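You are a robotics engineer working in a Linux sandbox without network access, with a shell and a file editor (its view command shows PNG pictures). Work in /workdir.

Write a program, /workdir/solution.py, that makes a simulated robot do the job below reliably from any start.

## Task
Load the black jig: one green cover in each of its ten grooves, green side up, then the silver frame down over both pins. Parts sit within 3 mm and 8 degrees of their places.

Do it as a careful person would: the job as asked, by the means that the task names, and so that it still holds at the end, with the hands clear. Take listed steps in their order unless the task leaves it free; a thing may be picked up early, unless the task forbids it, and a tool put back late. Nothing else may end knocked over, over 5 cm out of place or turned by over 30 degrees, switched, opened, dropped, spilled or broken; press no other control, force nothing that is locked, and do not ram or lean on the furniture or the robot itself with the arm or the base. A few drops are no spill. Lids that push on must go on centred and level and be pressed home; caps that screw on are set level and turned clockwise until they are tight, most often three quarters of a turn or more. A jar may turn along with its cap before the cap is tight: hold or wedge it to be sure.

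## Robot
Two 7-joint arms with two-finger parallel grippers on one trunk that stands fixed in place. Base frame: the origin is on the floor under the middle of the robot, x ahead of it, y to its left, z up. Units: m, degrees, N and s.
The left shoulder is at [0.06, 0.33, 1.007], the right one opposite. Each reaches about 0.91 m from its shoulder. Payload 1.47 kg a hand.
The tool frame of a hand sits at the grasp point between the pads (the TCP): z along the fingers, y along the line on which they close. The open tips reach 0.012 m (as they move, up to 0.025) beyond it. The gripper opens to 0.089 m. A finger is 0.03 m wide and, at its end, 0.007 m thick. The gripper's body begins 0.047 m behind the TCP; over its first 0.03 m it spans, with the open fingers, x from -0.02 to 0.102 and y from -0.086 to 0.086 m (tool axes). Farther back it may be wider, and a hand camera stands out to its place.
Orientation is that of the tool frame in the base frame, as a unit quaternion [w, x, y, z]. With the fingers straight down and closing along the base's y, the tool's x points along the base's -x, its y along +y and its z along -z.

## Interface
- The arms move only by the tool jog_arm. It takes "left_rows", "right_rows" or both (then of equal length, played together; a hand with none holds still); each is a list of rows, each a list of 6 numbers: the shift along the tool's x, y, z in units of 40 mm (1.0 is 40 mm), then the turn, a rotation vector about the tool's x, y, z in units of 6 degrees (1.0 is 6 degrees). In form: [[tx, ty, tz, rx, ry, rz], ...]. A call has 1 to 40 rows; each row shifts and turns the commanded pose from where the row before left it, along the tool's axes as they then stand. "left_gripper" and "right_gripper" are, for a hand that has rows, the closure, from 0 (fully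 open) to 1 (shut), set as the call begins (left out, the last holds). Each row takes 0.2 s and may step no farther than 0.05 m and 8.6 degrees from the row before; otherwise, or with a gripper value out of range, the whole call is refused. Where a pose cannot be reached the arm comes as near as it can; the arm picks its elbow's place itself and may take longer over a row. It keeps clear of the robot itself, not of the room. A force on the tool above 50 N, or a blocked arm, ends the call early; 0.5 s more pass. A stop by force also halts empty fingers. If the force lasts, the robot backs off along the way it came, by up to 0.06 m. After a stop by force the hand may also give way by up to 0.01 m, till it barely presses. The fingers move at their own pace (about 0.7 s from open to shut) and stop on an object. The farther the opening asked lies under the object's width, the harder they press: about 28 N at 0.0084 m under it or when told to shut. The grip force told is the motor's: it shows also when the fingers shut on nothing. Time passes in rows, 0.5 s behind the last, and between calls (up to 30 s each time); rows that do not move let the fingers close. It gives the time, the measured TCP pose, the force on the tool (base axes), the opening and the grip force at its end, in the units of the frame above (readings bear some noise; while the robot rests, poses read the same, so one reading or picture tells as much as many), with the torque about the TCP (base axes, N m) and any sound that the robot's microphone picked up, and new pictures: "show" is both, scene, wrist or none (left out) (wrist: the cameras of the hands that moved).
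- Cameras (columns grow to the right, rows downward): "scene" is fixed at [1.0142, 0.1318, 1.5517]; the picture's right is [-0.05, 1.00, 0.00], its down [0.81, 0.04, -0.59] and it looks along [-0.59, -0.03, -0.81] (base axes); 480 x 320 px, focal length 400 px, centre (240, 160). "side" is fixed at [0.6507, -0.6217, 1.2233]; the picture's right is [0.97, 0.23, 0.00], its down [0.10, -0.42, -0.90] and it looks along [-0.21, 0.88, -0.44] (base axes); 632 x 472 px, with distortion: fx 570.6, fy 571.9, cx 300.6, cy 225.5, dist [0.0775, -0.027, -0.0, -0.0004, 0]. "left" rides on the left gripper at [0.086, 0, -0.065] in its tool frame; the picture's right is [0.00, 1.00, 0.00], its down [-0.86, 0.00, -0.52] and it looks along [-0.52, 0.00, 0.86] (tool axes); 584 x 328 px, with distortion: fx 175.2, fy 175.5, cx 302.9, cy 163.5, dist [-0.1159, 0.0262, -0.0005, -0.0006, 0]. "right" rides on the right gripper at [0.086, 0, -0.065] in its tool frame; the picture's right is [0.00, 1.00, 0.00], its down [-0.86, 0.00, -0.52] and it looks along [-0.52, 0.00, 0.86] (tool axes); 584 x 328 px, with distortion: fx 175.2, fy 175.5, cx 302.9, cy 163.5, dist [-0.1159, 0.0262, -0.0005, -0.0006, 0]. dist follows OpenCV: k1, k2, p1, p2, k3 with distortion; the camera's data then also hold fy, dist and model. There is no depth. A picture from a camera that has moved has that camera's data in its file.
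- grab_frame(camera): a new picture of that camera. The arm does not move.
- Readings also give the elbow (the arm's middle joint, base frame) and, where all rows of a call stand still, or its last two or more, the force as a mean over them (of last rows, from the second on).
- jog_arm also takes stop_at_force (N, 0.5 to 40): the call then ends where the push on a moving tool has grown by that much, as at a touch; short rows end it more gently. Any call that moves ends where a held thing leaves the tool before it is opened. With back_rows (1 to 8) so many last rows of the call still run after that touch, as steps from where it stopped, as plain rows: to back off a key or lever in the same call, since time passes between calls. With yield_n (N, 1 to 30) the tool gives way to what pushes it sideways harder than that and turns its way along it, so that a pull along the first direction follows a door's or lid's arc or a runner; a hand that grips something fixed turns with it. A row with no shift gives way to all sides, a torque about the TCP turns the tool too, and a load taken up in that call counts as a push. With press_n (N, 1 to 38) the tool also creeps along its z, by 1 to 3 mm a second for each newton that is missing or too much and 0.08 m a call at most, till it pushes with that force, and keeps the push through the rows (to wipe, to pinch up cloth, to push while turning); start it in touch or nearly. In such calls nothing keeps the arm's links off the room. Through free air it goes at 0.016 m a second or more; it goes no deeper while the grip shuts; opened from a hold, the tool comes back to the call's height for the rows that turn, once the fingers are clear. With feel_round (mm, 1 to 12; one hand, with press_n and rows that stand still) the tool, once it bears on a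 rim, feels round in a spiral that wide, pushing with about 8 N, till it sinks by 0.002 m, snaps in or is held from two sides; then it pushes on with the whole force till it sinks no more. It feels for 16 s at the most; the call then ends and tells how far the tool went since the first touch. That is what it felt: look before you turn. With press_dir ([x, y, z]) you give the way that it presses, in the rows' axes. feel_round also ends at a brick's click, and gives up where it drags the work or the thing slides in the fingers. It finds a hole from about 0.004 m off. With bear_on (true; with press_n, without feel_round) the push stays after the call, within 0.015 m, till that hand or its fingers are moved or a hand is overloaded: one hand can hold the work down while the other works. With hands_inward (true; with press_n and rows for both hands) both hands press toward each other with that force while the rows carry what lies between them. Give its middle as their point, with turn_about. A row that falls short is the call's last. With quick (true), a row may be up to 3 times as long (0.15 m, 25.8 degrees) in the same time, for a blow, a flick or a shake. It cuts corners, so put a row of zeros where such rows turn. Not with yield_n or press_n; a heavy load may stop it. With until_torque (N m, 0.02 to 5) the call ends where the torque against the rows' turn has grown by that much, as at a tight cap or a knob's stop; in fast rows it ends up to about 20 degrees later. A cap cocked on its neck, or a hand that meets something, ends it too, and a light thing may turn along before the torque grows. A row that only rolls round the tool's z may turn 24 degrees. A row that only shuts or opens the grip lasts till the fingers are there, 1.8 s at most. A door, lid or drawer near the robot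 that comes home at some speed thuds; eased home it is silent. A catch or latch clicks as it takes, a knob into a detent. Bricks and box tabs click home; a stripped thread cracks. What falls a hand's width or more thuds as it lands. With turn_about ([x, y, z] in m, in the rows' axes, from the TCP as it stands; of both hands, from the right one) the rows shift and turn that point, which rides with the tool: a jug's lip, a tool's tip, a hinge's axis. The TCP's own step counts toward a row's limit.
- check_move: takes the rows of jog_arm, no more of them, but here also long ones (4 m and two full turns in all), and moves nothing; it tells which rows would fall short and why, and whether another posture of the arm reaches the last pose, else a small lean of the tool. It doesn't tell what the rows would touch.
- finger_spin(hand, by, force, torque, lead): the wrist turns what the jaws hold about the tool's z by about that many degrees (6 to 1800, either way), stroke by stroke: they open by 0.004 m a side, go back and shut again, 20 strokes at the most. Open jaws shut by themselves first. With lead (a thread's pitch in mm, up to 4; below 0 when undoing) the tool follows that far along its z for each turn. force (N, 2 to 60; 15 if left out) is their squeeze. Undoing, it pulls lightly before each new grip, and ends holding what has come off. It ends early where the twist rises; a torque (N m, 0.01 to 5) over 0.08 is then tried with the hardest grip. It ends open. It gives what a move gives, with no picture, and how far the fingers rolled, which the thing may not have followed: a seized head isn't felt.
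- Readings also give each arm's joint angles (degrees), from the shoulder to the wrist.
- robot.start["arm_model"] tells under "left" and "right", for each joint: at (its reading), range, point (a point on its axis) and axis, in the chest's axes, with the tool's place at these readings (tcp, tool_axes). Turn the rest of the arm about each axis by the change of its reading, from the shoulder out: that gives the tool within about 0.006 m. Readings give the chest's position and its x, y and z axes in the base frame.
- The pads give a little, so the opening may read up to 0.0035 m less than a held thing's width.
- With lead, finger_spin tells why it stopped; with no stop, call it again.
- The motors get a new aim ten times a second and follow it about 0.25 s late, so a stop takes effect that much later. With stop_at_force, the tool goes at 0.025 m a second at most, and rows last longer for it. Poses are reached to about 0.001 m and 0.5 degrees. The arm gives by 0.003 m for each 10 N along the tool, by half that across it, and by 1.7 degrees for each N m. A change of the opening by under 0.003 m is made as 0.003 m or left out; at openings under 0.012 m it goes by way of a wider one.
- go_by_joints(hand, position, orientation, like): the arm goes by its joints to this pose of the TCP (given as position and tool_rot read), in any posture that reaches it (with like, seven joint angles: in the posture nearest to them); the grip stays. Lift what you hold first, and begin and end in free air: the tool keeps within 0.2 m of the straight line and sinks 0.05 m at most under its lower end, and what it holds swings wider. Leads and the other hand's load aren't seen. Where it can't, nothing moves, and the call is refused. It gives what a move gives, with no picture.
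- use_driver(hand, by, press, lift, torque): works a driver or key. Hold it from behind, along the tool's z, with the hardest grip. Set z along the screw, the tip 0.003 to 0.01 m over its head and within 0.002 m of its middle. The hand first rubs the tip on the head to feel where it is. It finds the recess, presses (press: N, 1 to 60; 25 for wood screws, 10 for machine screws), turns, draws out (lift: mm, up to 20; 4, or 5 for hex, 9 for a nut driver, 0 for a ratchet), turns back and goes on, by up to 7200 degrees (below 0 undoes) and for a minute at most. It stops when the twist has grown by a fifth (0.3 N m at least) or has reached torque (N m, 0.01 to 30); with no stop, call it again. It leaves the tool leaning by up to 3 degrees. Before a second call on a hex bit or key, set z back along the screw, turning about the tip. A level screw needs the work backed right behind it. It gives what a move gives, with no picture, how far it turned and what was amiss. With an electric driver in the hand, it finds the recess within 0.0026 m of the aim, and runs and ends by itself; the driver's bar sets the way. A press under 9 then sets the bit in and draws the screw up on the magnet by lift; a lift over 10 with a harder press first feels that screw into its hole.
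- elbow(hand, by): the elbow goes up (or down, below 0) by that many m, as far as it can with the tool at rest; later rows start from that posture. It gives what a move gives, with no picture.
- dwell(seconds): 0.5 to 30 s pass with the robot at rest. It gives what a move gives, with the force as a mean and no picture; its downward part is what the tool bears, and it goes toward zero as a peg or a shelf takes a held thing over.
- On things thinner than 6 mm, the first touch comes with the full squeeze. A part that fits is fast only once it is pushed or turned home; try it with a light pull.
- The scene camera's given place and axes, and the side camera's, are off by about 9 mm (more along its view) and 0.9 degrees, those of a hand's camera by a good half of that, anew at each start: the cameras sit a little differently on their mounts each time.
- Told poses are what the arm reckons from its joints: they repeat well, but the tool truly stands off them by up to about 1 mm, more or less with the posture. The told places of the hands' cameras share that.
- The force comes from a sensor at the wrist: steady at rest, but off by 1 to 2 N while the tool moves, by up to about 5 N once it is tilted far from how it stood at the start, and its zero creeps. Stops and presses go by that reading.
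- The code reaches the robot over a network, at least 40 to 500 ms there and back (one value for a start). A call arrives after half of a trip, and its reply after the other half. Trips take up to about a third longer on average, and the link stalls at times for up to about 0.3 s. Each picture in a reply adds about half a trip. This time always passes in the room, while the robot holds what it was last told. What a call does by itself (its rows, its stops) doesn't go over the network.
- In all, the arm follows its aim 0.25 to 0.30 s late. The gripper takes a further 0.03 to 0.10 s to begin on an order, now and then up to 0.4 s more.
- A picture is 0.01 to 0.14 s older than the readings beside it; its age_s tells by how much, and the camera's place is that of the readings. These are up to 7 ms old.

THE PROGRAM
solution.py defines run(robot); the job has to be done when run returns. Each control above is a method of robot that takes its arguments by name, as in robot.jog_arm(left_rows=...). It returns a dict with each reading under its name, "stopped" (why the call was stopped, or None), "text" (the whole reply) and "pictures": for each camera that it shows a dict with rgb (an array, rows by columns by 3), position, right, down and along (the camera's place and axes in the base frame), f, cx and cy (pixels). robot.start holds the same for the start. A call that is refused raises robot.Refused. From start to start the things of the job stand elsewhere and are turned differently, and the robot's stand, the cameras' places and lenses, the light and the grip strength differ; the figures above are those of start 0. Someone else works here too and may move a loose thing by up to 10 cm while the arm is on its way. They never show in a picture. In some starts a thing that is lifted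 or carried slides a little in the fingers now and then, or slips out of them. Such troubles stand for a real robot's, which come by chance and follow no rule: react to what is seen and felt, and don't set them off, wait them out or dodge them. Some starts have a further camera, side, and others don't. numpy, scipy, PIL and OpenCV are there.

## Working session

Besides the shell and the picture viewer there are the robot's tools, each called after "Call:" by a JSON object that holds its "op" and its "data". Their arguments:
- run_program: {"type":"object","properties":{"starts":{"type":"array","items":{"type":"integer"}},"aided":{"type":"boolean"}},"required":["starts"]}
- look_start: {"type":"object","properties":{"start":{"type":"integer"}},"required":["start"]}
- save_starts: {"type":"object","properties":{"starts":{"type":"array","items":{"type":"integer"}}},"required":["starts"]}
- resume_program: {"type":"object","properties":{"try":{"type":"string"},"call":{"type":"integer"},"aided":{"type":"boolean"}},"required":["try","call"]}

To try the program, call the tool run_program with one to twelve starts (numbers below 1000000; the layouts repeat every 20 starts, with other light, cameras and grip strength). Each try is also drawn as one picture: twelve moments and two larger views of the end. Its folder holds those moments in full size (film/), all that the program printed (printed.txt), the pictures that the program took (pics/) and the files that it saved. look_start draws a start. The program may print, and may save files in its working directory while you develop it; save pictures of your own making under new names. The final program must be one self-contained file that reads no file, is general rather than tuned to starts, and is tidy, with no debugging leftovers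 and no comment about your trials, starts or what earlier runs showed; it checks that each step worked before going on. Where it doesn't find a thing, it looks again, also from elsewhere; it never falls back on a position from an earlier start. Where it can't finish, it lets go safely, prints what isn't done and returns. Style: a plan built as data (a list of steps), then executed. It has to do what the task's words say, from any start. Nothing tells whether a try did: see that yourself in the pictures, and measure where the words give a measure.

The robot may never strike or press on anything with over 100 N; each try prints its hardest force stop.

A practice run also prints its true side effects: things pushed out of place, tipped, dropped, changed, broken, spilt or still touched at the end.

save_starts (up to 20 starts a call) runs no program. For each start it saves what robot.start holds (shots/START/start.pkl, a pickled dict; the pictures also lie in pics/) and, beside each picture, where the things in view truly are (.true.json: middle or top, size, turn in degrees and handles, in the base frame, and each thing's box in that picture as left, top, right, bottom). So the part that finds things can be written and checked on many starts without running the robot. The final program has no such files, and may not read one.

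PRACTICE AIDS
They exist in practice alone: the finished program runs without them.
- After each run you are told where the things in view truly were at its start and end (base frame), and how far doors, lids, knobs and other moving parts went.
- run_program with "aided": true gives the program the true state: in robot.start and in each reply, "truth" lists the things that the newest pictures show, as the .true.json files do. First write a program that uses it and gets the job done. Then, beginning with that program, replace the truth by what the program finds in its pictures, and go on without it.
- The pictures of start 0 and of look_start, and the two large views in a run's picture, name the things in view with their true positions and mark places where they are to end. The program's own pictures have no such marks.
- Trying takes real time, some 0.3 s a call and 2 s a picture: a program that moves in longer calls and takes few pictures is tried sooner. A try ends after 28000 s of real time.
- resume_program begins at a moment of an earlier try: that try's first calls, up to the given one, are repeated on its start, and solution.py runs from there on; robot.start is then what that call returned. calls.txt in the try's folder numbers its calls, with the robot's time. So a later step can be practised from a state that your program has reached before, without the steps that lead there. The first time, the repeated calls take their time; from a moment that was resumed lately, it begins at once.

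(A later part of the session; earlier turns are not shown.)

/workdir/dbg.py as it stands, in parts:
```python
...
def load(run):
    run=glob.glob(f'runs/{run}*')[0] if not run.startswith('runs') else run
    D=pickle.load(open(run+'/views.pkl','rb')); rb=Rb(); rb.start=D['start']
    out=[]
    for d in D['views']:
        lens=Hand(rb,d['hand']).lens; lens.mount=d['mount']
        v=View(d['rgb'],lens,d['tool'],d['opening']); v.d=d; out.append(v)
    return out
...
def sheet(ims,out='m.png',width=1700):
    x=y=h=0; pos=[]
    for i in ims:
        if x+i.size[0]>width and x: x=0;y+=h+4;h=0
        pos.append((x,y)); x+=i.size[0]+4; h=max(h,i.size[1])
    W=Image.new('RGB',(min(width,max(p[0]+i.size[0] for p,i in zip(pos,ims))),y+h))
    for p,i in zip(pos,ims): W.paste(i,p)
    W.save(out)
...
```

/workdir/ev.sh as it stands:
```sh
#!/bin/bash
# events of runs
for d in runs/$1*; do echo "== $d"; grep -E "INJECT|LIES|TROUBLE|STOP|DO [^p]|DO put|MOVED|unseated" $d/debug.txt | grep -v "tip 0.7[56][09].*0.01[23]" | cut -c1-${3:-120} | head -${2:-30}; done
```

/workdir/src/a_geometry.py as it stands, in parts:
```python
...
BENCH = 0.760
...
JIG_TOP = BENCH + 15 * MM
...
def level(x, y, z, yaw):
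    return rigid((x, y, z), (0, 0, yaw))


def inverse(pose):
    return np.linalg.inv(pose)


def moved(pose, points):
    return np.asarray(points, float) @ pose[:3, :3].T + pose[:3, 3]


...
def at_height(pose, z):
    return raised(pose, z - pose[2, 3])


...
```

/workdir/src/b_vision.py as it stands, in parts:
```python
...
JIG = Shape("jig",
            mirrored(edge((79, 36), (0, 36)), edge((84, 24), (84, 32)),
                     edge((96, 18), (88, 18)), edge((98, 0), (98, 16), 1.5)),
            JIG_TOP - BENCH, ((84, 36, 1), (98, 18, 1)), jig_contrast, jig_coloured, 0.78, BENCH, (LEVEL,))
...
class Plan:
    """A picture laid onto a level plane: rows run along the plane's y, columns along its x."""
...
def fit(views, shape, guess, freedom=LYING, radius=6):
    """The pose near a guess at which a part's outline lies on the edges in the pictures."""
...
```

Call:
{"op": "run_program", "data": {"starts": [49,50,51,52,53,54,55,56,57,58,59,60]}}

```text
start 49: the program ran to its end; ended at 695 s after 393 calls; force stops 0; side effects: none; picture: runs/028_start49/film.png
truly, at the start (base frame, m): black grooved jig middle [0.627, 0.216, 0.777], turned -95.0 degrees; green cover middle [0.523, 0.394, 0.774], turned -7.0 degrees; green cover middle [0.517, 0.355, 0.774], turned -5.0 degrees; green cover middle [0.511, 0.315, 0.774], turned -5.0 degrees; green cover middle [0.507, 0.274, 0.774], turned -8.0 degrees; green cover middle [0.501, 0.235, 0.774], turned -10.0 degrees; green cover middle [0.498, 0.195, 0.774], turned -8.0 degrees; green cover middle [0.492, 0.155, 0.774], turned -5.0 degrees; green cover middle [0.487, 0.117, 0.774], turned -8.0 degrees; green cover middle [0.481, 0.077, 0.774], turned -9.0 degrees; green cover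 middle [0.477, 0.036, 0.774], turned -10.0 degrees; hold-down frame middle [0.643, -0.049, 0.764], turned 71.0 degrees; press lever middle [0.809, -0.02, 1.078], turned to -0.0 degrees (shut 0.0, open 80.0); ribbed cover rest middle [0.5, 0.215, 0.766], turned -98.0 degrees; press ram middle [0.82, 0.02, 0.875], slid to 0.0 (shut 0.0, open 0.028); roller wheel middle [0.71, 0.2, 0.775], turned to 0.4 degrees (shut 0.0, open 360.0)
truly, at the end (base frame, m): black grooved jig middle [0.627, 0.216, 0.777], turned -95.0 degrees; green cover middle [0.634, 0.282, 0.776], turned -6.0 degrees; green cover middle [0.632, 0.267, 0.776], turned -6.0 degrees; green cover middle [0.631, 0.253, 0.776], turned -6.0 degrees; green cover middle [0.627, 0.238, 0.776], turned -5.0 degrees; green cover middle [0.629, 0.223, 0.776], turned -5.0 degrees; green cover middle [0.622, 0.15, 0.776], turned -6.0 degrees; green cover middle [0.627, 0.208, 0.776], turned -6.0 degrees; green cover middle [0.625, 0.194, 0.776], turned -6.0 degrees; green cover middle [0.624, 0.18, 0.776], turned -5.0 degrees; green cover middle [0.623, 0.165, 0.776], turned -6.0 degrees; hold-down frame middle [0.627, 0.215, 0.782], turned -95.0 degrees; ribbed cover rest middle [0.5, 0.215, 0.766], turned -98.0 degrees; plastic cover middle [0.698, 0.48, 0.776], turned -90.0 degrees; plastic cover middle [0.713, 0.481, 0.776], turned -90.0 degrees; plastic cover middle [0.728, 0.481, 0.776], turned -90.0 degrees
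truly, parts that move: press lever turns from 0 (shut) to 80 (open) degrees: -0 at the start, -0 to -0 on the way, -0 at the end; press ram slides from 0 (shut) to 28 (open) mm: 0 at the start, 0 to 0 on the way, 0 at the end; roller wheel turns from 0 (shut) to 360 (open) degrees: 0.4 at the start, 0.4 to 0.4 on the way, 0.4 at the end; clear key slides from 0 (shut) to 2 (open) mm: -0 at the start, -0 to -0 on the way, -0 at the end; plus-one key slides from 0 (shut) to 2 (open) mm: -0 at the start, -0 to -0 on the way, -0 at the end
seat cover 6: the left hand was stopped (stopped in row 3 (left hand): the held thing left the tool; the commanded pose is now the measured one)
put the frame over the pins: the left hand was stopped (stopped in row 9 (left hand): the held thing left the tool; the commanded pose is now the measured one)
Done: ten covers are seated and the frame is down over both pins.

start 50: the program ran to its end; ended at 533 s after 294 calls; force stops 0; side effects: none; picture: runs/028_start50/film.png
truly, at the start (base frame, m): black grooved jig middle [0.65, 0.13, 0.777], turned -90.0 degrees; green cover middle [0.522, 0.238, 0.774], turned 3.0 degrees; green cover middle [0.523, 0.198, 0.774], turned 5.0 degrees; green cover middle [0.524, 0.158, 0.774], turned 5.0 degrees; green cover middle [0.527, 0.117, 0.774], turned 3.0 degrees; green cover middle [0.529, 0.077, 0.774], turned 1.0 degrees; green cover middle [0.533, 0.037, 0.774], turned 3.0 degrees; green cover middle [0.534, -0.003, 0.774], turned 6.0 degrees; green cover middle [0.536, -0.042, 0.774], turned 3.0 degrees; green cover middle [0.538, -0.082, 0.774], turned 1.0 degrees; green cover middle [0.541, -0.123, 0.774], turned 1.0 degrees; hold-down frame middle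 [0.675, -0.118, 0.764], turned -62.0 degrees; ribbed cover rest middle [0.531, 0.057, 0.766], turned -87.0 degrees; plastic cover middle [0.748, 0.38, 0.776], turned -90.0 degrees; hand roller middle [0.76, 0.162, 0.772], turned -90.0 degrees; plastic cover middle [0.763, 0.38, 0.776], turned -90.0 degrees
truly, at the end (base frame, m): black grooved jig middle [0.65, 0.13, 0.777], turned -90.0 degrees; green cover middle [0.65, 0.197, 0.776], turned 0.0 degrees; green cover middle [0.651, 0.182, 0.776], turned 1.0 degrees; green cover middle [0.65, 0.167, 0.776], turned 0.0 degrees; green cover middle [0.65, 0.153, 0.776], turned 0.0 degrees; green cover middle [0.65, 0.138, 0.776], turned 0.0 degrees; green cover middle [0.651, 0.123, 0.776], turned 0.0 degrees; green cover middle [0.65, 0.108, 0.776], turned 0.0 degrees; green cover middle [0.651, 0.094, 0.776], turned 0.0 degrees; green cover middle [0.651, 0.078, 0.776], turned 1.0 degrees; green cover middle [0.651, 0.064, 0.776], turned 1.0 degrees; hold-down frame middle [0.65, 0.131, 0.782], turned -90.0 degrees
truly, parts that move: press ram slides from 0 (shut) to 28 (open) mm: 0 at the start, 0 to 0 on the way, 0 at the end; roller wheel turns from 0 (shut) to 360 (open) degrees: 0.4 at the start, 0.4 to 0.4 on the way, 0.4 at the end; press lever turns from 0 (shut) to 80 (open) degrees: -0 at the start, -0 to -0 on the way, -0 at the end; clear key slides from 0 (shut) to 2 (open) mm: -0 at the start, -0 to -0 on the way, -0 at the end
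Done: ten covers are seated and the frame is down over both pins.

start 51: the program ran to its end; ended at 627 s after 307 calls; force stops 0; side effects: none; picture: runs/028_start51/film.png
truly, at the start (base frame, m): black grooved jig middle [0.7, 0.13, 0.777], turned -90.0 degrees; green cover middle [0.611, 0.201, 0.774], turned -4.0 degrees; green cover middle [0.607, 0.161, 0.774], turned -2.0 degrees; green cover middle [0.603, 0.121, 0.774], turned -2.0 degrees; green cover middle [0.601, 0.08, 0.774], turned -4.0 degrees; green cover middle [0.598, 0.04, 0.774], turned -7.0 degrees; green cover middle [0.596, 0.0, 0.774], turned -4.0 degrees; green cover middle [0.592, -0.04, 0.774], turned -2.0 degrees; green cover middle [0.589, -0.078, 0.774], turned -5.0 degrees; green cover middle [0.586, -0.119, 0.774], turned -6.0 degrees; green cover middle [0.584, -0.16, 0.774], turned -7.0 degrees; hold-down frame middle [0.702, -0.084, 0.764], turned -91.0 degrees; ribbed cover rest middle [0.597, 0.021, 0.766], turned -95.0 degrees
truly, at the end (base frame, m): black grooved jig middle [0.7, 0.13, 0.777], turned -90.0 degrees; green cover middle [0.7, 0.197, 0.776], turned 0.0 degrees; green cover middle [0.701, 0.182, 0.776], turned 0.0 degrees; green cover middle [0.701, 0.167, 0.776], turned 0.0 degrees; green cover middle [0.701, 0.152, 0.776], turned -1.0 degrees; green cover middle [0.7, 0.138, 0.776], turned 0.0 degrees; green cover middle [0.701, 0.123, 0.776], turned 0.0 degrees; green cover middle [0.7, 0.108, 0.776], turned 0.0 degrees; green cover middle [0.701, 0.093, 0.776], turned 0.0 degrees; green cover middle [0.701, 0.078, 0.776], turned 0.0 degrees; green cover middle [0.7, 0.063, 0.776], turned 0.0 degrees; hold-down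 frame middle [0.7, 0.13, 0.782], turned -90.0 degrees
truly, parts that move: roller wheel turns from 0 (shut) to 360 (open) degrees: 0.4 at the start, 0.4 to 0.4 on the way, 0.4 at the end; press ram slides from 0 (shut) to 28 (open) mm: 0 at the start, 0 to 0 on the way, 0 at the end; press lever turns from 0 (shut) to 80 (open) degrees: -0 at the start, -0 to -0 on the way, -0 at the end
Done: ten covers are seated and the frame is down over both pins.

start 52: the program ran to its end; ended at 523 s after 300 calls; force stops 0; side effects: none; picture: runs/028_start52/film.png
truly, at the start (base frame, m): black grooved jig middle [0.7, 0.03, 0.777], turned -90.0 degrees; green cover middle [0.601, 0.068, 0.774], turned 1.0 degrees; green cover middle [0.599, 0.028, 0.774], turned 3.0 degrees; green cover middle [0.6, -0.012, 0.774], turned 3.0 degrees; green cover middle [0.601, -0.053, 0.774], turned 0.0 degrees; green cover middle [0.601, -0.093, 0.774], turned -2.0 degrees; green cover middle [0.602, -0.134, 0.774], turned 0.0 degrees; green cover middle [0.602, -0.174, 0.774], turned 3.0 degrees; green cover middle [0.602, -0.213, 0.774], turned 0.0 degrees; green cover middle [0.603, -0.253, 0.774], turned -1.0 degrees; green cover middle [0.604, -0.294, 0.774], turned -2.0 degrees; hold-down frame middle [0.71, -0.2, 0.764], turned -90.0 degrees; ribbed cover rest middle [0.602, -0.113, 0.766], turned -90.0 degrees; press lever middle [0.909, -0.22, 1.078], turned to -0.0 degrees (shut 0.0, open 80.0); press ram middle [0.92, -0.18, 0.875], slid to 0.0 (shut 0.0, open 0.028); roller wheel middle [0.81, 0.0, 0.775], turned to 0.4 degrees (shut 0.0, open 360.0)
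truly, at the end (base frame, m): black grooved jig middle [0.7, 0.03, 0.777], turned -90.0 degrees; green cover middle [0.7, 0.096, 0.776], turned 0.0 degrees; green cover middle [0.699, 0.081, 0.776], turned 0.0 degrees; green cover middle [0.7, 0.067, 0.776], turned 0.0 degrees; green cover middle [0.699, 0.052, 0.776], turned 1.0 degrees; green cover middle [0.7, 0.037, 0.776], turned 0.0 degrees; green cover middle [0.7, 0.022, 0.776], turned 0.0 degrees; green cover middle [0.7, 0.007, 0.776], turned 0.0 degrees; green cover middle [0.701, -0.007, 0.776], turned 0.0 degrees; green cover middle [0.701, -0.022, 0.776], turned 0.0 degrees; green cover middle [0.701, -0.037, 0.776], turned 0.0 degrees; hold-down frame middle [0.699, 0.029, 0.782], turned -90.0 degrees
truly, parts that move: press lever turns from 0 (shut) to 80 (open) degrees: -0 at the start, -0 to -0 on the way, -0 at the end; press ram slides from 0 (shut) to 28 (open) mm: 0 at the start, 0 to 0 on the way, 0 at the end; roller wheel turns from 0 (shut) to 360 (open) degrees: 0.4 at the start, 0.4 to 0.4 on the way, 0.4 at the end; clear key slides from 0 (shut) to 2 (open) mm: -0 at the start, -0 to -0 on the way, -0 at the end; plus-one key slides from 0 (shut) to 2 (open) mm: -0 at the start, -0 to -0 on the way, -0 at the end
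Done: ten covers are seated and the frame is down over both pins.

start 53: the program ran to its end; ended at 791 s after 438 calls; force stops 0; side effects: none; picture: runs/028_start53/film.png
truly, at the start (base frame, m): black grooved jig middle [0.702, 0.3, 0.777], turned 106.0 degrees; green cover middle [0.559, 0.369, 0.774], turned 3.0 degrees; green cover middle [0.559, 0.329, 0.774], turned 5.0 degrees; green cover middle [0.561, 0.289, 0.774], turned 5.0 degrees; green cover middle [0.564, 0.248, 0.774], turned 3.0 degrees; green cover middle [0.565, 0.208, 0.774], turned 0.0 degrees; green cover middle [0.569, 0.168, 0.774], turned 3.0 degrees; green cover middle [0.57, 0.128, 0.774], turned 6.0 degrees; green cover middle [0.572, 0.089, 0.774], turned 3.0 degrees; green cover middle [0.574, 0.049, 0.774], turned 1.0 degrees; green cover middle [0.577, 0.008, 0.774], turned 0.0 degrees; hold-down frame middle [0.744, 0.057, 0.764], turned -114.0 degrees; ribbed cover rest middle [0.567, 0.189, 0.766], turned -87.0 degrees; plastic cover middle [0.798, 0.48, 0.776], turned -90.0 degrees; plastic cover middle [0.813, 0.481, 0.776], turned -90.0 degrees
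truly, at the end (base frame, m): black grooved jig middle [0.702, 0.3, 0.777], turned 107.0 degrees; green cover middle [0.683, 0.364, 0.776], turned 17.0 degrees; green cover middle [0.687, 0.35, 0.776], turned 17.0 degrees; green cover middle [0.692, 0.336, 0.776], turned 16.0 degrees; green cover middle [0.695, 0.321, 0.776], turned 16.0 degrees; green cover middle [0.699, 0.307, 0.776], turned 16.0 degrees; green cover middle [0.704, 0.294, 0.776], turned 17.0 degrees; green cover middle [0.708, 0.279, 0.776], turned 17.0 degrees; green cover middle [0.712, 0.265, 0.776], turned 17.0 degrees; green cover middle [0.717, 0.251, 0.776], turned 17.0 degrees; green cover middle [0.719, 0.236, 0.776], turned 17.0 degrees; hold-down frame middle [0.701, 0.3, 0.782], turned -73.0 degrees; ribbed cover rest middle [0.567, 0.189, 0.766], turned -87.0 degrees
truly, parts that move: press lever turns from 0 (shut) to 80 (open) degrees: -0 at the start, -0 to -0 on the way, -0 at the end; press ram slides from 0 (shut) to 28 (open) mm: 0 at the start, 0 to 0 on the way, 0 at the end; roller wheel turns from 0 (shut) to 360 (open) degrees: 0.4 at the start, 0.4 to 0.4 on the way, 0.4 at the end; clear key slides from 0 (shut) to 2 (open) mm: -0 at the start, -0 to -0 on the way, -0 at the end
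seat cover 6: the left hand was stopped (stopped in row 3 (left hand): the held thing left the tool; the commanded pose is now the measured one)
seat cover 9: the cover has shifted in the fingers
seat cover 9: the left hand was stopped (stopped in row 3 (left hand): the held thing left the tool; the commanded pose is now the measured one)
put the frame over the pins: the frame has shifted in the fingers
Done: ten covers are seated and the frame is down over both pins.

start 54: the program ran to its end; ended at 622 s after 315 calls; force stops 0; side effects: none; picture: runs/028_start54/film.png
truly, at the start (base frame, m): black grooved jig middle [0.75, 0.18, 0.777], turned -90.0 degrees; green cover middle [0.604, 0.304, 0.774], turned 0.0 degrees; green cover middle [0.602, 0.265, 0.774], turned 2.0 degrees; green cover middle [0.602, 0.225, 0.774], turned 3.0 degrees; green cover middle [0.603, 0.183, 0.774], turned 0.0 degrees; green cover middle [0.602, 0.143, 0.774], turned -2.0 degrees; green cover middle [0.604, 0.103, 0.774], turned 0.0 degrees; green cover middle [0.603, 0.063, 0.774], turned 3.0 degrees; green cover middle [0.603, 0.024, 0.774], turned 0.0 degrees; green cover middle [0.603, -0.016, 0.774], turned -2.0 degrees; green cover middle [0.604, -0.057, 0.774], turned -2.0 degrees; hold-down frame middle [0.773, -0.082, 0.764], turned -90.0 degrees; ribbed cover rest middle [0.603, 0.124, 0.766], turned -90.0 degrees; plastic cover middle [0.848, 0.43, 0.776], turned -90.0 degrees; plastic cover middle [0.863, 0.431, 0.776], turned -90.0 degrees; hand roller middle [0.86, 0.213, 0.772], turned -90.0 degrees
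truly, at the end (base frame, m): black grooved jig middle [0.75, 0.18, 0.777], turned -90.0 degrees; green cover middle [0.75, 0.247, 0.776], turned 0.0 degrees; green cover middle [0.751, 0.231, 0.776], turned 0.0 degrees; green cover middle [0.75, 0.217, 0.776], turned 0.0 degrees; green cover middle [0.751, 0.203, 0.776], turned 0.0 degrees; green cover middle [0.75, 0.188, 0.776], turned 1.0 degrees; green cover middle [0.75, 0.173, 0.776], turned 0.0 degrees; green cover middle [0.75, 0.158, 0.776], turned 0.0 degrees; green cover middle [0.75, 0.143, 0.776], turned 0.0 degrees; green cover middle [0.752, 0.128, 0.776], turned 0.0 degrees; green cover middle [0.751, 0.113, 0.776], turned 0.0 degrees; hold-down frame middle [0.75, 0.18, 0.782], turned -90.0 degrees
truly, parts that move: press lever turns from 0 (shut) to 80 (open) degrees: -0 at the start, -0 to -0 on the way, -0 at the end; roller wheel turns from 0 (shut) to 360 (open) degrees: 0.4 at the start, 0.4 to 0.4 on the way, 0.4 at the end; press ram slides from 0 (shut) to 28 (open) mm: 0 at the start, 0 to 0 on the way, 0 at the end; clear key slides from 0 (shut) to 2 (open) mm: -0 at the start, -0 to -0 on the way, -0 at the end; plus-one key slides from 0 (shut) to 2 (open) mm: -0 at the start, -0 to -0 on the way, -0 at the end; top small drawer unit drawer slides from 0 (shut) to 315 (open) mm: 0 at the start, 0 to 0 on the way, 0 at the end
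Done: ten covers are seated and the frame is down over both pins.

start 55: the program ran to its end; ended at 555 s after 325 calls; force stops 0; side effects: none; picture: runs/028_start55/film.png
truly, at the start (base frame, m): black grooved jig middle [0.603, 0.191, 0.777], turned 108.0 degrees; green cover middle [0.471, 0.114, 0.774], turned -1.0 degrees; green cover middle [0.468, 0.075, 0.774], turned 1.0 degrees; green cover middle [0.467, 0.035, 0.774], turned 1.0 degrees; green cover middle [0.467, -0.007, 0.774], turned -1.0 degrees; green cover middle [0.466, -0.047, 0.774], turned -4.0 degrees; green cover middle [0.467, -0.087, 0.774], turned -1.0 degrees; green cover middle [0.465, -0.127, 0.774], turned 2.0 degrees; green cover middle [0.464, -0.166, 0.774], turned -1.0 degrees; green cover middle [0.463, -0.206, 0.774], turned -3.0 degrees; green cover middle [0.464, -0.247, 0.774], turned -4.0 degrees; hold-down frame middle [0.566, -0.04, 0.764], turned -96.0 degrees; ribbed cover rest middle [0.466, -0.066, 0.766], turned -91.0 degrees
truly, at the end (base frame, m): black grooved jig middle [0.603, 0.191, 0.777], turned 108.0 degrees; green cover middle [0.582, 0.254, 0.776], turned 18.0 degrees; green cover middle [0.588, 0.241, 0.776], turned 17.0 degrees; green cover middle [0.592, 0.227, 0.776], turned 18.0 degrees; green cover middle [0.595, 0.212, 0.776], turned 18.0 degrees; green cover middle [0.601, 0.198, 0.776], turned 17.0 degrees; green cover middle [0.605, 0.184, 0.776], turned 18.0 degrees; green cover middle [0.61, 0.17, 0.776], turned 17.0 degrees; green cover middle [0.614, 0.156, 0.776], turned 17.0 degrees; green cover middle [0.621, 0.142, 0.776], turned 17.0 degrees; green cover middle [0.625, 0.128, 0.776], turned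 17.0 degrees; hold-down frame middle [0.604, 0.19, 0.782], turned -73.0 degrees; plastic cover middle [0.699, 0.494, 0.776], turned -94.0 degrees; plastic cover middle [0.713, 0.492, 0.776], turned -94.0 degrees; plastic cover middle [0.728, 0.491, 0.776], turned -94.0 degrees; plastic cover middle [0.698, 0.33, 0.776], turned -90.0 degrees
truly, parts that move: roller wheel turns from 0 (shut) to 360 (open) degrees: 0.4 at the start, 0.4 to 0.4 on the way, 0.4 at the end; press ram slides from 0 (shut) to 28 (open) mm: 0 at the start, 0 to 0 on the way, 0 at the end; press lever turns from 0 (shut) to 80 (open) degrees: -0 at the start, -0 to -0 on the way, -0 at the end; clear key slides from 0 (shut) to 2 (open) mm: -0 at the start, -0 to -0 on the way, -0 at the end; plus-one key slides from 0 (shut) to 2 (open) mm: -0 at the start, -0 to -0 on the way, -0 at the end
Done: ten covers are seated and the frame is down over both pins.

start 56: the program ran to its end; ended at 656 s after 334 calls; force stops 0; side effects: none; picture: runs/028_start56/film.png
truly, at the start (base frame, m): black grooved jig middle [0.589, 0.001, 0.777], turned -84.0 degrees; green cover middle [0.487, 0.125, 0.774], turned -4.0 degrees; green cover middle [0.482, 0.085, 0.774], turned -2.0 degrees; green cover middle [0.479, 0.045, 0.774], turned -2.0 degrees; green cover middle [0.477, 0.004, 0.774], turned -4.0 degrees; green cover middle [0.473, -0.036, 0.774], turned -7.0 degrees; green cover middle [0.472, -0.076, 0.774], turned -4.0 degrees; green cover middle [0.468, -0.116, 0.774], turned -2.0 degrees; green cover middle [0.465, -0.154, 0.774], turned -5.0 degrees; green cover middle [0.462, -0.195, 0.774], turned -6.0 degrees; green cover middle [0.46, -0.235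, 0.774], turned -7.0 degrees; hold-down frame middle [0.61, -0.231, 0.764], turned 61.0 degrees; ribbed cover rest middle [0.473, -0.055, 0.766], turned -95.0 degrees; hand roller middle [0.71, 0.062, 0.772], turned -90.0 degrees; roller wheel middle [0.71, 0.0, 0.775], turned to 0.4 degrees (shut 0.0, open 360.0); plastic cover middle [0.698, 0.28, 0.776], turned -90.0 degrees
truly, at the end (base frame, m): black grooved jig middle [0.589, 0.001, 0.777], turned -84.0 degrees; green cover middle [0.583, 0.067, 0.776], turned 6.0 degrees; green cover middle [0.585, 0.053, 0.776], turned 5.0 degrees; green cover middle [0.585, 0.038, 0.776], turned 6.0 degrees; green cover middle [0.587, 0.023, 0.776], turned 6.0 degrees; green cover middle [0.588, 0.009, 0.776], turned 6.0 degrees; green cover middle [0.591, -0.006, 0.776], turned 6.0 degrees; green cover middle [0.592, -0.021, 0.776], turned 6.0 degrees; green cover middle [0.594, -0.036, 0.776], turned 6.0 degrees; green cover middle [0.597, -0.051, 0.776], turned 6.0 degrees; green cover middle [0.596, -0.065, 0.776], turned 6.0 degrees; hold-down frame middle [0.589, 0.002, 0.782], turned 96.0 degrees; plastic cover middle [0.699, 0.444, 0.776], turned -94.0 degrees; plastic cover middle [0.713, 0.442, 0.776], turned -94.0 degrees; plastic cover middle [0.728, 0.441, 0.776], turned -94.0 degrees
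truly, parts that move: roller wheel turns from 0 (shut) to 360 (open) degrees: 0.4 at the start, 0.4 to 0.4 on the way, 0.4 at the end; press lever turns from 0 (shut) to 80 (open) degrees: -0 at the start, -0 to -0 on the way, -0 at the end; press ram slides from 0 (shut) to 28 (open) mm: 0 at the start, 0 to 0 on the way, 0 at the end; plus-one key slides from 0 (shut) to 2 (open) mm: -0 at the start, -0 to -0 on the way, -0 at the end; clear key slides from 0 (shut) to 2 (open) mm: -0 at the start, -0 to -0 on the way, -0 at the end; top small drawer unit drawer slides from 0 (shut) to 315 (open) mm: 0 at the start, 0 to 0 on the way, 0 at the end
Done: ten covers are seated and the frame is down over both pins.

start 57: the program ran to its end; ended at 576 s after 335 calls; force stops 0; side effects: none; picture: runs/028_start57/film.png
truly, at the start (base frame, m): black grooved jig middle [0.65, 0.23, 0.777], turned -90.0 degrees; green cover middle [0.512, 0.331, 0.774], turned 2.0 degrees; green cover middle [0.511, 0.292, 0.774], turned 4.0 degrees; green cover middle [0.512, 0.251, 0.774], turned 4.0 degrees; green cover middle [0.514, 0.21, 0.774], turned 1.0 degrees; green cover middle [0.514, 0.17, 0.774], turned -1.0 degrees; green cover middle [0.517, 0.13, 0.774], turned 1.0 degrees; green cover middle [0.517, 0.09, 0.774], turned 4.0 degrees; green cover middle [0.518, 0.051, 0.774], turned 1.0 degrees; green cover middle [0.519, 0.011, 0.774], turned 0.0 degrees; green cover middle [0.521, -0.03, 0.774], turned -1.0 degrees; hold-down frame middle [0.674, -0.027, 0.764], turned -58.0 degrees; ribbed cover rest middle [0.516, 0.151, 0.766], turned -89.0 degrees; plastic cover middle [0.748, 0.48, 0.776], turned -90.0 degrees; press lever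 middle [0.859, -0.02, 1.078], turned to -0.0 degrees (shut 0.0, open 80.0); plastic cover middle [0.763, 0.48, 0.776], turned -90.0 degrees
truly, at the end (base frame, m): black grooved jig middle [0.65, 0.23, 0.777], turned -90.0 degrees; green cover middle [0.65, 0.297, 0.776], turned 0.0 degrees; green cover middle [0.651, 0.282, 0.776], turned 0.0 degrees; green cover middle [0.652, 0.267, 0.776], turned 0.0 degrees; green cover middle [0.649, 0.252, 0.776], turned 0.0 degrees; green cover middle [0.65, 0.237, 0.776], turned 0.0 degrees; green cover middle [0.649, 0.222, 0.776], turned 0.0 degrees; green cover middle [0.65, 0.208, 0.776], turned -1.0 degrees; green cover middle [0.65, 0.193, 0.776], turned 0.0 degrees; green cover middle [0.65, 0.178, 0.776], turned 0.0 degrees; green cover middle [0.65, 0.163, 0.776], turned 0.0 degrees; hold-down frame middle [0.65, 0.23, 0.782], turned -90.0 degrees; plastic cover middle [0.748, 0.48, 0.776], turned -90.0 degrees
truly, parts that move: press lever turns from 0 (shut) to 80 (open) degrees: -0 at the start, -0 to -0 on the way, -0 at the end; press ram slides from 0 (shut) to 28 (open) mm: 0 at the start, 0 to 0 on the way, 0 at the end; roller wheel turns from 0 (shut) to 360 (open) degrees: 0.4 at the start, 0.4 to 0.4 on the way, 0.4 at the end; clear key slides from 0 (shut) to 2 (open) mm: -0 at the start, -0 to -0 on the way, -0 at the end
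Done: ten covers are seated and the frame is down over both pins.

start 58: the program ran to its end; ended at 583 s after 341 calls; force stops 0; side effects: none; picture: runs/028_start58/film.png
truly, at the start (base frame, m): black grooved jig middle [0.75, 0.13, 0.777], turned -90.0 degrees; green cover middle [0.635, 0.248, 0.774], turned 0.0 degrees; green cover middle [0.634, 0.208, 0.774], turned 2.0 degrees; green cover middle [0.633, 0.168, 0.774], turned 2.0 degrees; green cover middle [0.633, 0.127, 0.774], turned -1.0 degrees; green cover middle [0.633, 0.087, 0.774], turned -3.0 degrees; green cover middle [0.634, 0.047, 0.774], turned -1.0 degrees; green cover middle [0.633, 0.007, 0.774], turned 2.0 degrees; green cover middle [0.632, -0.032, 0.774], turned -1.0 degrees; green cover middle [0.632, -0.073, 0.774], turned -2.0 degrees; green cover middle [0.632, -0.113, 0.774], turned -3.0 degrees; hold-down frame middle [0.754, -0.118, 0.764], turned -89.0 degrees
truly, at the end (base frame, m): black grooved jig middle [0.75, 0.13, 0.777], turned -90.0 degrees; green cover middle [0.749, 0.197, 0.776], turned 1.0 degrees; green cover middle [0.751, 0.182, 0.776], turned 0.0 degrees; green cover middle [0.75, 0.167, 0.776], turned 1.0 degrees; green cover middle [0.751, 0.152, 0.776], turned 0.0 degrees; green cover middle [0.751, 0.137, 0.776], turned 0.0 degrees; green cover middle [0.75, 0.123, 0.776], turned 0.0 degrees; green cover middle [0.75, 0.108, 0.776], turned 0.0 degrees; green cover middle [0.75, 0.093, 0.776], turned 1.0 degrees; green cover middle [0.75, 0.078, 0.776], turned 0.0 degrees; green cover middle [0.751, 0.064, 0.776], turned 0.0 degrees; hold-down frame middle [0.75, 0.13, 0.782], turned -90.0 degrees
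truly, parts that move: roller wheel turns from 0 (shut) to 360 (open) degrees: 0.4 at the start, 0.4 to 0.4 on the way, 0.4 at the end; press ram slides from 0 (shut) to 28 (open) mm: 0 at the start, 0 to 0 on the way, 0 at the end; press lever turns from 0 (shut) to 80 (open) degrees: -0 at the start, -0 to -0 on the way, -0 at the end; plus-one key slides from 0 (shut) to 2 (open) mm: -0 at the start, -0 to -0 on the way, -0 at the end; clear key slides from 0 (shut) to 2 (open) mm: -0 at the start, -0 to -0 on the way, -0 at the end
Done: ten covers are seated and the frame is down over both pins.

start 59: the program ran to its end; ended at 544 s after 323 calls; force stops 0; side effects: none; picture: runs/028_start59/film.png
truly, at the start (base frame, m): black grooved jig middle [0.651, 0.276, 0.777], turned -95.0 degrees; green cover middle [0.507, 0.333, 0.774], turned 0.0 degrees; green cover middle [0.505, 0.294, 0.774], turned 2.0 degrees; green cover middle [0.505, 0.253, 0.774], turned 2.0 degrees; green cover middle [0.505, 0.212, 0.774], turned -1.0 degrees; green cover middle [0.504, 0.172, 0.774], turned -3.0 degrees; green cover middle [0.505, 0.132, 0.774], turned -1.0 degrees; green cover middle [0.504, 0.092, 0.774], turned 2.0 degrees; green cover middle [0.504, 0.053, 0.774], turned -1.0 degrees; green cover middle [0.503, 0.013, 0.774], turned -2.0 degrees; green cover middle [0.504, -0.028, 0.774], turned -3.0 degrees; hold-down frame middle [0.679, -0.085, 0.764], turned -85.0 degrees; ribbed cover rest middle [0.505, 0.153, 0.766], turned -91.0 degrees; press lever middle [0.859, -0.07, 1.078], turned to -0.0 degrees (shut 0.0, open 80.0)
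truly, at the end (base frame, m): black grooved jig middle [0.651, 0.276, 0.777], turned -95.0 degrees; green cover middle [0.658, 0.343, 0.776], turned -5.0 degrees; green cover middle [0.657, 0.327, 0.776], turned -5.0 degrees; green cover middle [0.655, 0.313, 0.776], turned -5.0 degrees; green cover middle [0.654, 0.298, 0.776], turned -5.0 degrees; green cover middle [0.652, 0.283, 0.776], turned -5.0 degrees; green cover middle [0.651, 0.269, 0.776], turned -5.0 degrees; green cover middle [0.65, 0.254, 0.776], turned -5.0 degrees; green cover middle [0.646, 0.239, 0.776], turned -5.0 degrees; green cover middle [0.645, 0.224, 0.776], turned -5.0 degrees; green cover middle [0.646, 0.21, 0.776], turned -5.0 degrees; hold-down frame middle [0.652, 0.276, 0.782], turned 85.0 degrees; ribbed cover rest middle [0.505, 0.153, 0.766], turned -91.0 degrees
truly, parts that move: press lever turns from 0 (shut) to 80 (open) degrees: -0 at the start, -0 to -0 on the way, -0 at the end; press ram slides from 0 (shut) to 28 (open) mm: 0 at the start, 0 to 0 on the way, 0 at the end; roller wheel turns from 0 (shut) to 360 (open) degrees: 0.4 at the start, 0.4 to 0.4 on the way, 0.4 at the end; clear key slides from 0 (shut) to 2 (open) mm: -0 at the start, -0 to -0 on the way, -0 at the end; top small drawer unit drawer slides from 0 (shut) to 315 (open) mm: 0 at the start, 0 to 0 on the way, 0 at the end; plus-one key slides from 0 (shut) to 2 (open) mm: -0 at the start, -0 to -0 on the way, -0 at the end
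Done: ten covers are seated and the frame is down over both pins.

start 60: the program ran to its end; ended at 591 s after 304 calls; force stops 0; side effects: none; picture: runs/028_start60/film.png
truly, at the start (base frame, m): black grooved jig middle [0.708, 0.221, 0.777], turned -75.0 degrees; green cover middle [0.584, 0.225, 0.774], turned -4.0 degrees; green cover middle [0.579, 0.185, 0.774], turned -2.0 degrees; green cover middle [0.576, 0.145, 0.774], turned -2.0 degrees; green cover middle [0.574, 0.104, 0.774], turned -5.0 degrees; green cover middle [0.57, 0.065, 0.774], turned -7.0 degrees; green cover middle [0.568, 0.024, 0.774], turned -5.0 degrees; green cover middle [0.564, -0.016, 0.774], turned -2.0 degrees; green cover middle [0.561, -0.054, 0.774], turned -5.0 degrees; green cover middle [0.558, -0.094, 0.774], turned -6.0 degrees; green cover middle [0.556, -0.135, 0.774], turned -7.0 degrees; hold-down frame middle [0.692, -0.022, 0.764], turned 82.0 degrees; ribbed cover rest middle [0.569, 0.045, 0.766], turned -95.0 degrees
truly, at the end (base frame, m): black grooved jig middle [0.708, 0.221, 0.777], turned -75.0 degrees; green cover middle [0.691, 0.285, 0.776], turned 16.0 degrees; green cover middle [0.696, 0.271, 0.776], turned 14.0 degrees; green cover middle [0.698, 0.256, 0.776], turned 16.0 degrees; green cover middle [0.702, 0.242, 0.776], turned 15.0 degrees; green cover middle [0.706, 0.228, 0.776], turned 16.0 degrees; green cover middle [0.71, 0.214, 0.776], turned 15.0 degrees; green cover middle [0.714, 0.199, 0.776], turned 15.0 degrees; green cover middle [0.717, 0.185, 0.776], turned 15.0 degrees; green cover middle [0.721, 0.171, 0.776], turned 15.0 degrees; green cover middle [0.725, 0.157, 0.776], turned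 15.0 degrees; hold-down frame middle [0.708, 0.22, 0.782], turned 105.0 degrees
truly, parts that move: roller wheel turns from 0 (shut) to 360 (open) degrees: 0.4 at the start, 0.4 to 0.4 on the way, 0.4 at the end; press ram slides from 0 (shut) to 28 (open) mm: 0 at the start, 0 to 0 on the way, 0 at the end; press lever turns from 0 (shut) to 80 (open) degrees: -0 at the start, -0 to -0 on the way, -0 at the end; plus-one key slides from 0 (shut) to 2 (open) mm: -0 at the start, -0 to -0 on the way, -0 at the end; clear key slides from 0 (shut) to 2 (open) mm: -0 at the start, -0 to -0 on the way, -0 at the end
Done: ten covers are seated and the frame is down over both pins.
```

```bash
cd /workdir; ls runs/028_start49; cat summ.py | head -30; ./ev.sh 028_start49 30 150; ./ev.sh 028_start53 40 150
```

```text
calls.txt
debug.txt
film
film.png
pics
printed.txt
solution.py
views.pkl
import json,glob,pickle,numpy as np
for s in range(20):
    d=pickle.load(open(f'shots/{s}/start.pkl','rb'))
    al={}
    for c in d['pictures']:
        t=json.load(open(f'shots/{s}/pics/000_{c}.true.json'))['things']
        for x in t:
            al[(x['name'],tuple(x.get('centre',x.get('top',[0]))))]=x
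    t=list(al.values())
    print(s, len(d['pictures']), d['left_position'], d['right_position'], d['pictures']['left']['f'],d['pictures']['right']['f'])
    g=[x for x in t if x['name']=='green cover']
    for x in t:
        if x['name'] in('black grooved jig','hold-down frame','ribbed cover rest'): print('   ',x['name'],x['centre'],x['size'],x['yaw'],x['foot_top_z'])
        elif s in (2,5) and 'cover' not in x['name']: print('      ',{k:v for k,v in x.items() if k!='box'})
    print('    covers',len(g),g[0]['size'],[int(x['yaw']) for x in g], max(x['tilt'] for x in g))
== runs/028_start49
[273s c164] STOP left [0.5523, 0.2109, 0.8296] tip 0.8018 [-0.2, 0.0, -0.8] 0.0085 stopped in row 3 (left hand): the held thing left the tool; the com
[273s c164] TROUBLE the left hand was stopped (stopped in row 3 (left hand): the held thing left the tool; the commanded pose is now the measured one)
[496s c304] STOP left [0.5679, 0.188, 0.8263] tip 0.8015 [-0.1, 0.2, -0.5] 0.0 stopped in row 9 (left hand): the held thing left the tool; the command
[496s c304] TROUBLE the left hand was stopped (stopped in row 9 (left hand): the held thing left the tool; the commanded pose is now the measured one)
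[500s c306] DO frame_has_landed
[506s c309] DO examine frame [0.568, 0.152, 0.766]
[538s c322] DO examine frame [0.567, 0.152, 0.768]
[578s c337] DO put_down [0.642, -0.049, 0.76]
[602s c347]    groove [0.629, 0.222] unseated 
[602s c347] DO tidy_jig
[604s c349]    groove [0.629, 0.222] unseated 
[604s c349] DO rub_cover [0.637, 0.222, 0.773] 
[616s c353] STOP left [0.641, 0.2223, 0.8064] tip 0.779 [0.2, 0.3, -0.4] 0.0 stopped in row 11 (left hand): the force on the tool changed by as much a
== runs/028_start53
[286s c173] STOP left [0.6019, 0.2152, 0.8286] tip 0.8008 [0.1, -0.4, 0.2] 0.0092 stopped in row 3 (left hand): the held thing left the tool; the comm
[286s c173] TROUBLE the left hand was stopped (stopped in row 3 (left hand): the held thing left the tool; the commanded pose is now the measured one)
[324s c188] DO examine cover [0.611, 0.185, 0.772]
[371s c218]    groove [0.704, 0.293] unseated 
[401s c230]    groove [0.704, 0.293] unseated 
[401s c230] DO tidy_jig
[403s c232]    groove [0.704, 0.293] unseated 
[403s c232] DO rub_cover [0.704, 0.291, 0.773] 
[416s c236] STOP left [0.7075, 0.2919, 0.8048] tip 0.7775 [-0.2, 0.3, 1.0] 0.0 stopped in row 14 (left hand): the force on the tool changed by as much
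[542s c314] TROUBLE the cover has shifted in the fingers
[542s c314] DO put_down [0.574, 0.049, 0.772]
[543s c315] STOP left [0.7203, 0.251, 0.8309] tip 0.8032 [-0.2, 0.2, -0.3] 0.0092 stopped in row 3 (left hand): the held thing left the tool; the comm
[543s c315] TROUBLE the left hand was stopped (stopped in row 3 (left hand): the held thing left the tool; the commanded pose is now the measured one)
[565s c324]    groove [0.717, 0.25] unseated 
[565s c324] DO tidy_jig
[567s c326]    groove [0.717, 0.251] unseated 
[567s c326] DO rub_cover [0.72, 0.251, 0.773] 
[581s c330] STOP left [0.7241, 0.2516, 0.8054] tip 0.7781 [-0.1, 0.4, 0.9] 0.0 stopped in row 13 (left hand): the force on the tool changed by as much
[667s c374] TROUBLE the frame has shifted in the fingers
[667s c374] DO put_down [0.746, 0.058, 0.76]
[684s c380] DO frame_has_landed
[693s c384] DO examine frame [0.745, 0.056, 0.763]
[768s c421] STOP left [0.6765, 0.3851, 0.8243] tip 0.7953 [-1.3, -0.9, -1.3] 0.02 stopped in row 10 (left hand): the force on the tool changed by as m
```

View /workdir/runs/028_start53/film.png

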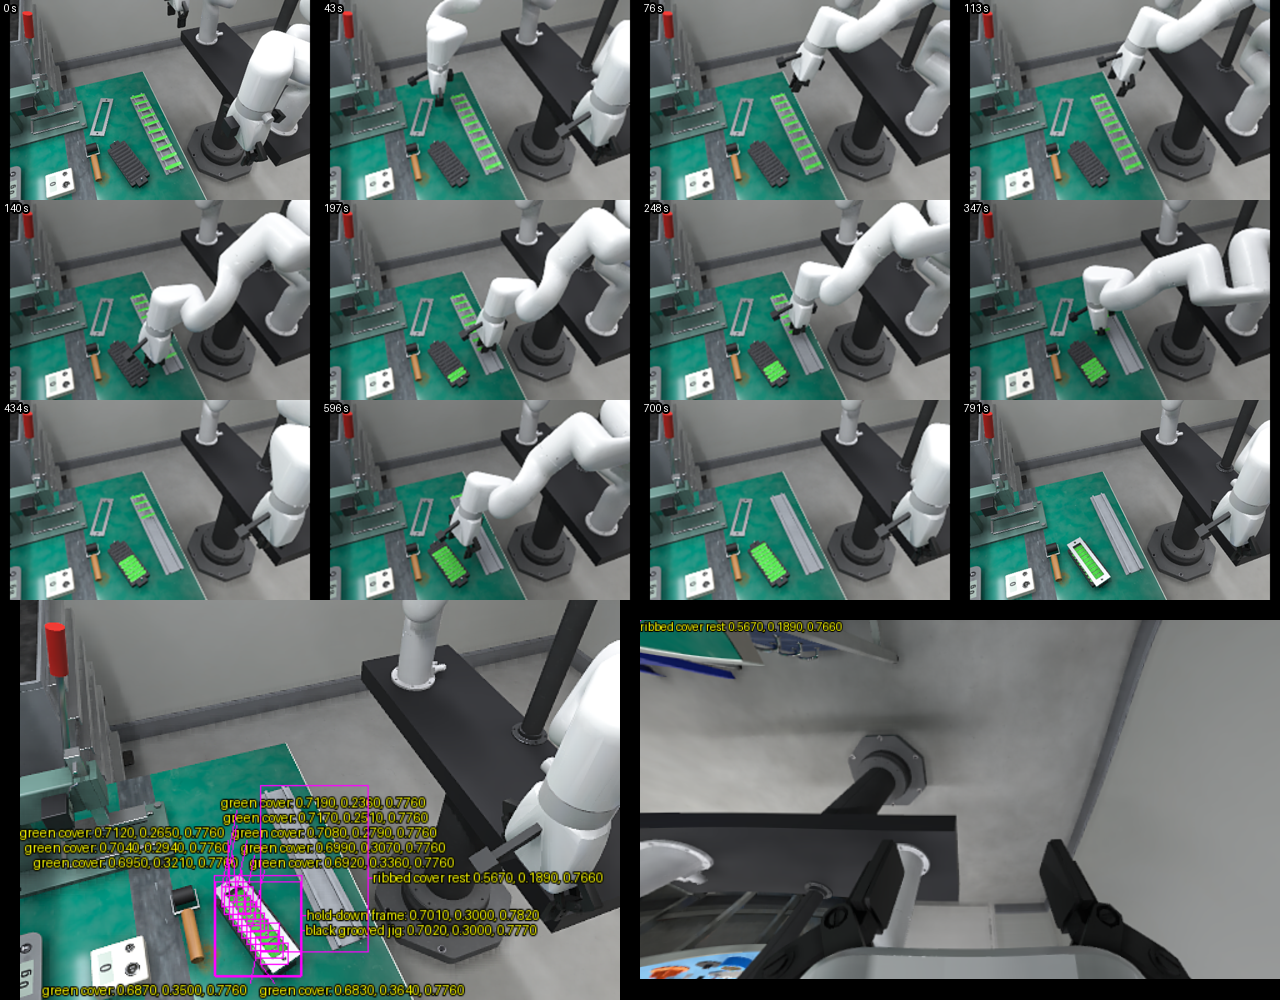

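```bash
cd /workdir && cat > t16.py <<'E'
from dbg import *
# seated covers against the jig, over aided runs
rows=[]
for run in sorted(glob.glob('runs/0[12]*')):
    try: D=pickle.load(open(run+'/views.pkl','rb'))
    except Exception: continue
    last=None
    for d in D['views']:
        T=d['truth'] or []
        J=[t for t in T if t['name']=='black grooved jig']; C=[t for t in T if t['name']=='green cover' and abs(t['centre'][2]-0.776)<0.0006 and t['tilt']<3]
        if J and len(C)>=9: last=J[0],C
    if last:
        J,C=last; P=np.array([c['centre'][:2] for c in C]); 
        jig=level(*J['centre'][:2],0,J['yaw'])
        L=moved(inverse(jig),np.c_[P,np.zeros(len(P))])*1e3
        rows+=L[:,1].tolist()
r=np.array(rows); print(len(r),np.histogram(abs(r),[0,.5,1,1.5,2,2.5,3,4,10])[0],r.std())
V=load('028_start56')
ims=[]
for v in V:
    if v.d['by']=='look_at' and 0.82<v.tool[2,3]<0.83: pass
jig=level(0.589,0.001,BENCH,-84)
for i,v in enumerate(V):
    if v.d['by']=='look_at' and i>14 and v.tool[2,3]<0.84:
        f=fit([v],JIG,jig); p=Plan(v,at_height(f.pose,JIG_TOP),0.105,0.045,0.00015)
        g=(np.clip(p.rgb/255*1.6,0,1)**0.7*255).astype(np.uint8)
        for y in (-33,-31,31,33): g[int(300+y/0.15),::6]=(255,0,0)
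        ims.append(Image.fromarray(g)); print(i,f.support)
sheet(ims[:3])
E
python t16.py
```

```text
282 [138  43  70  12  16   1   2   0] 0.8971714506152528
17 0.7857142857142857
49 0.8035714285714286
50 0.7857142857142857
52 0.7678571428571429
65 0.7142857142857143
71 0.125
```

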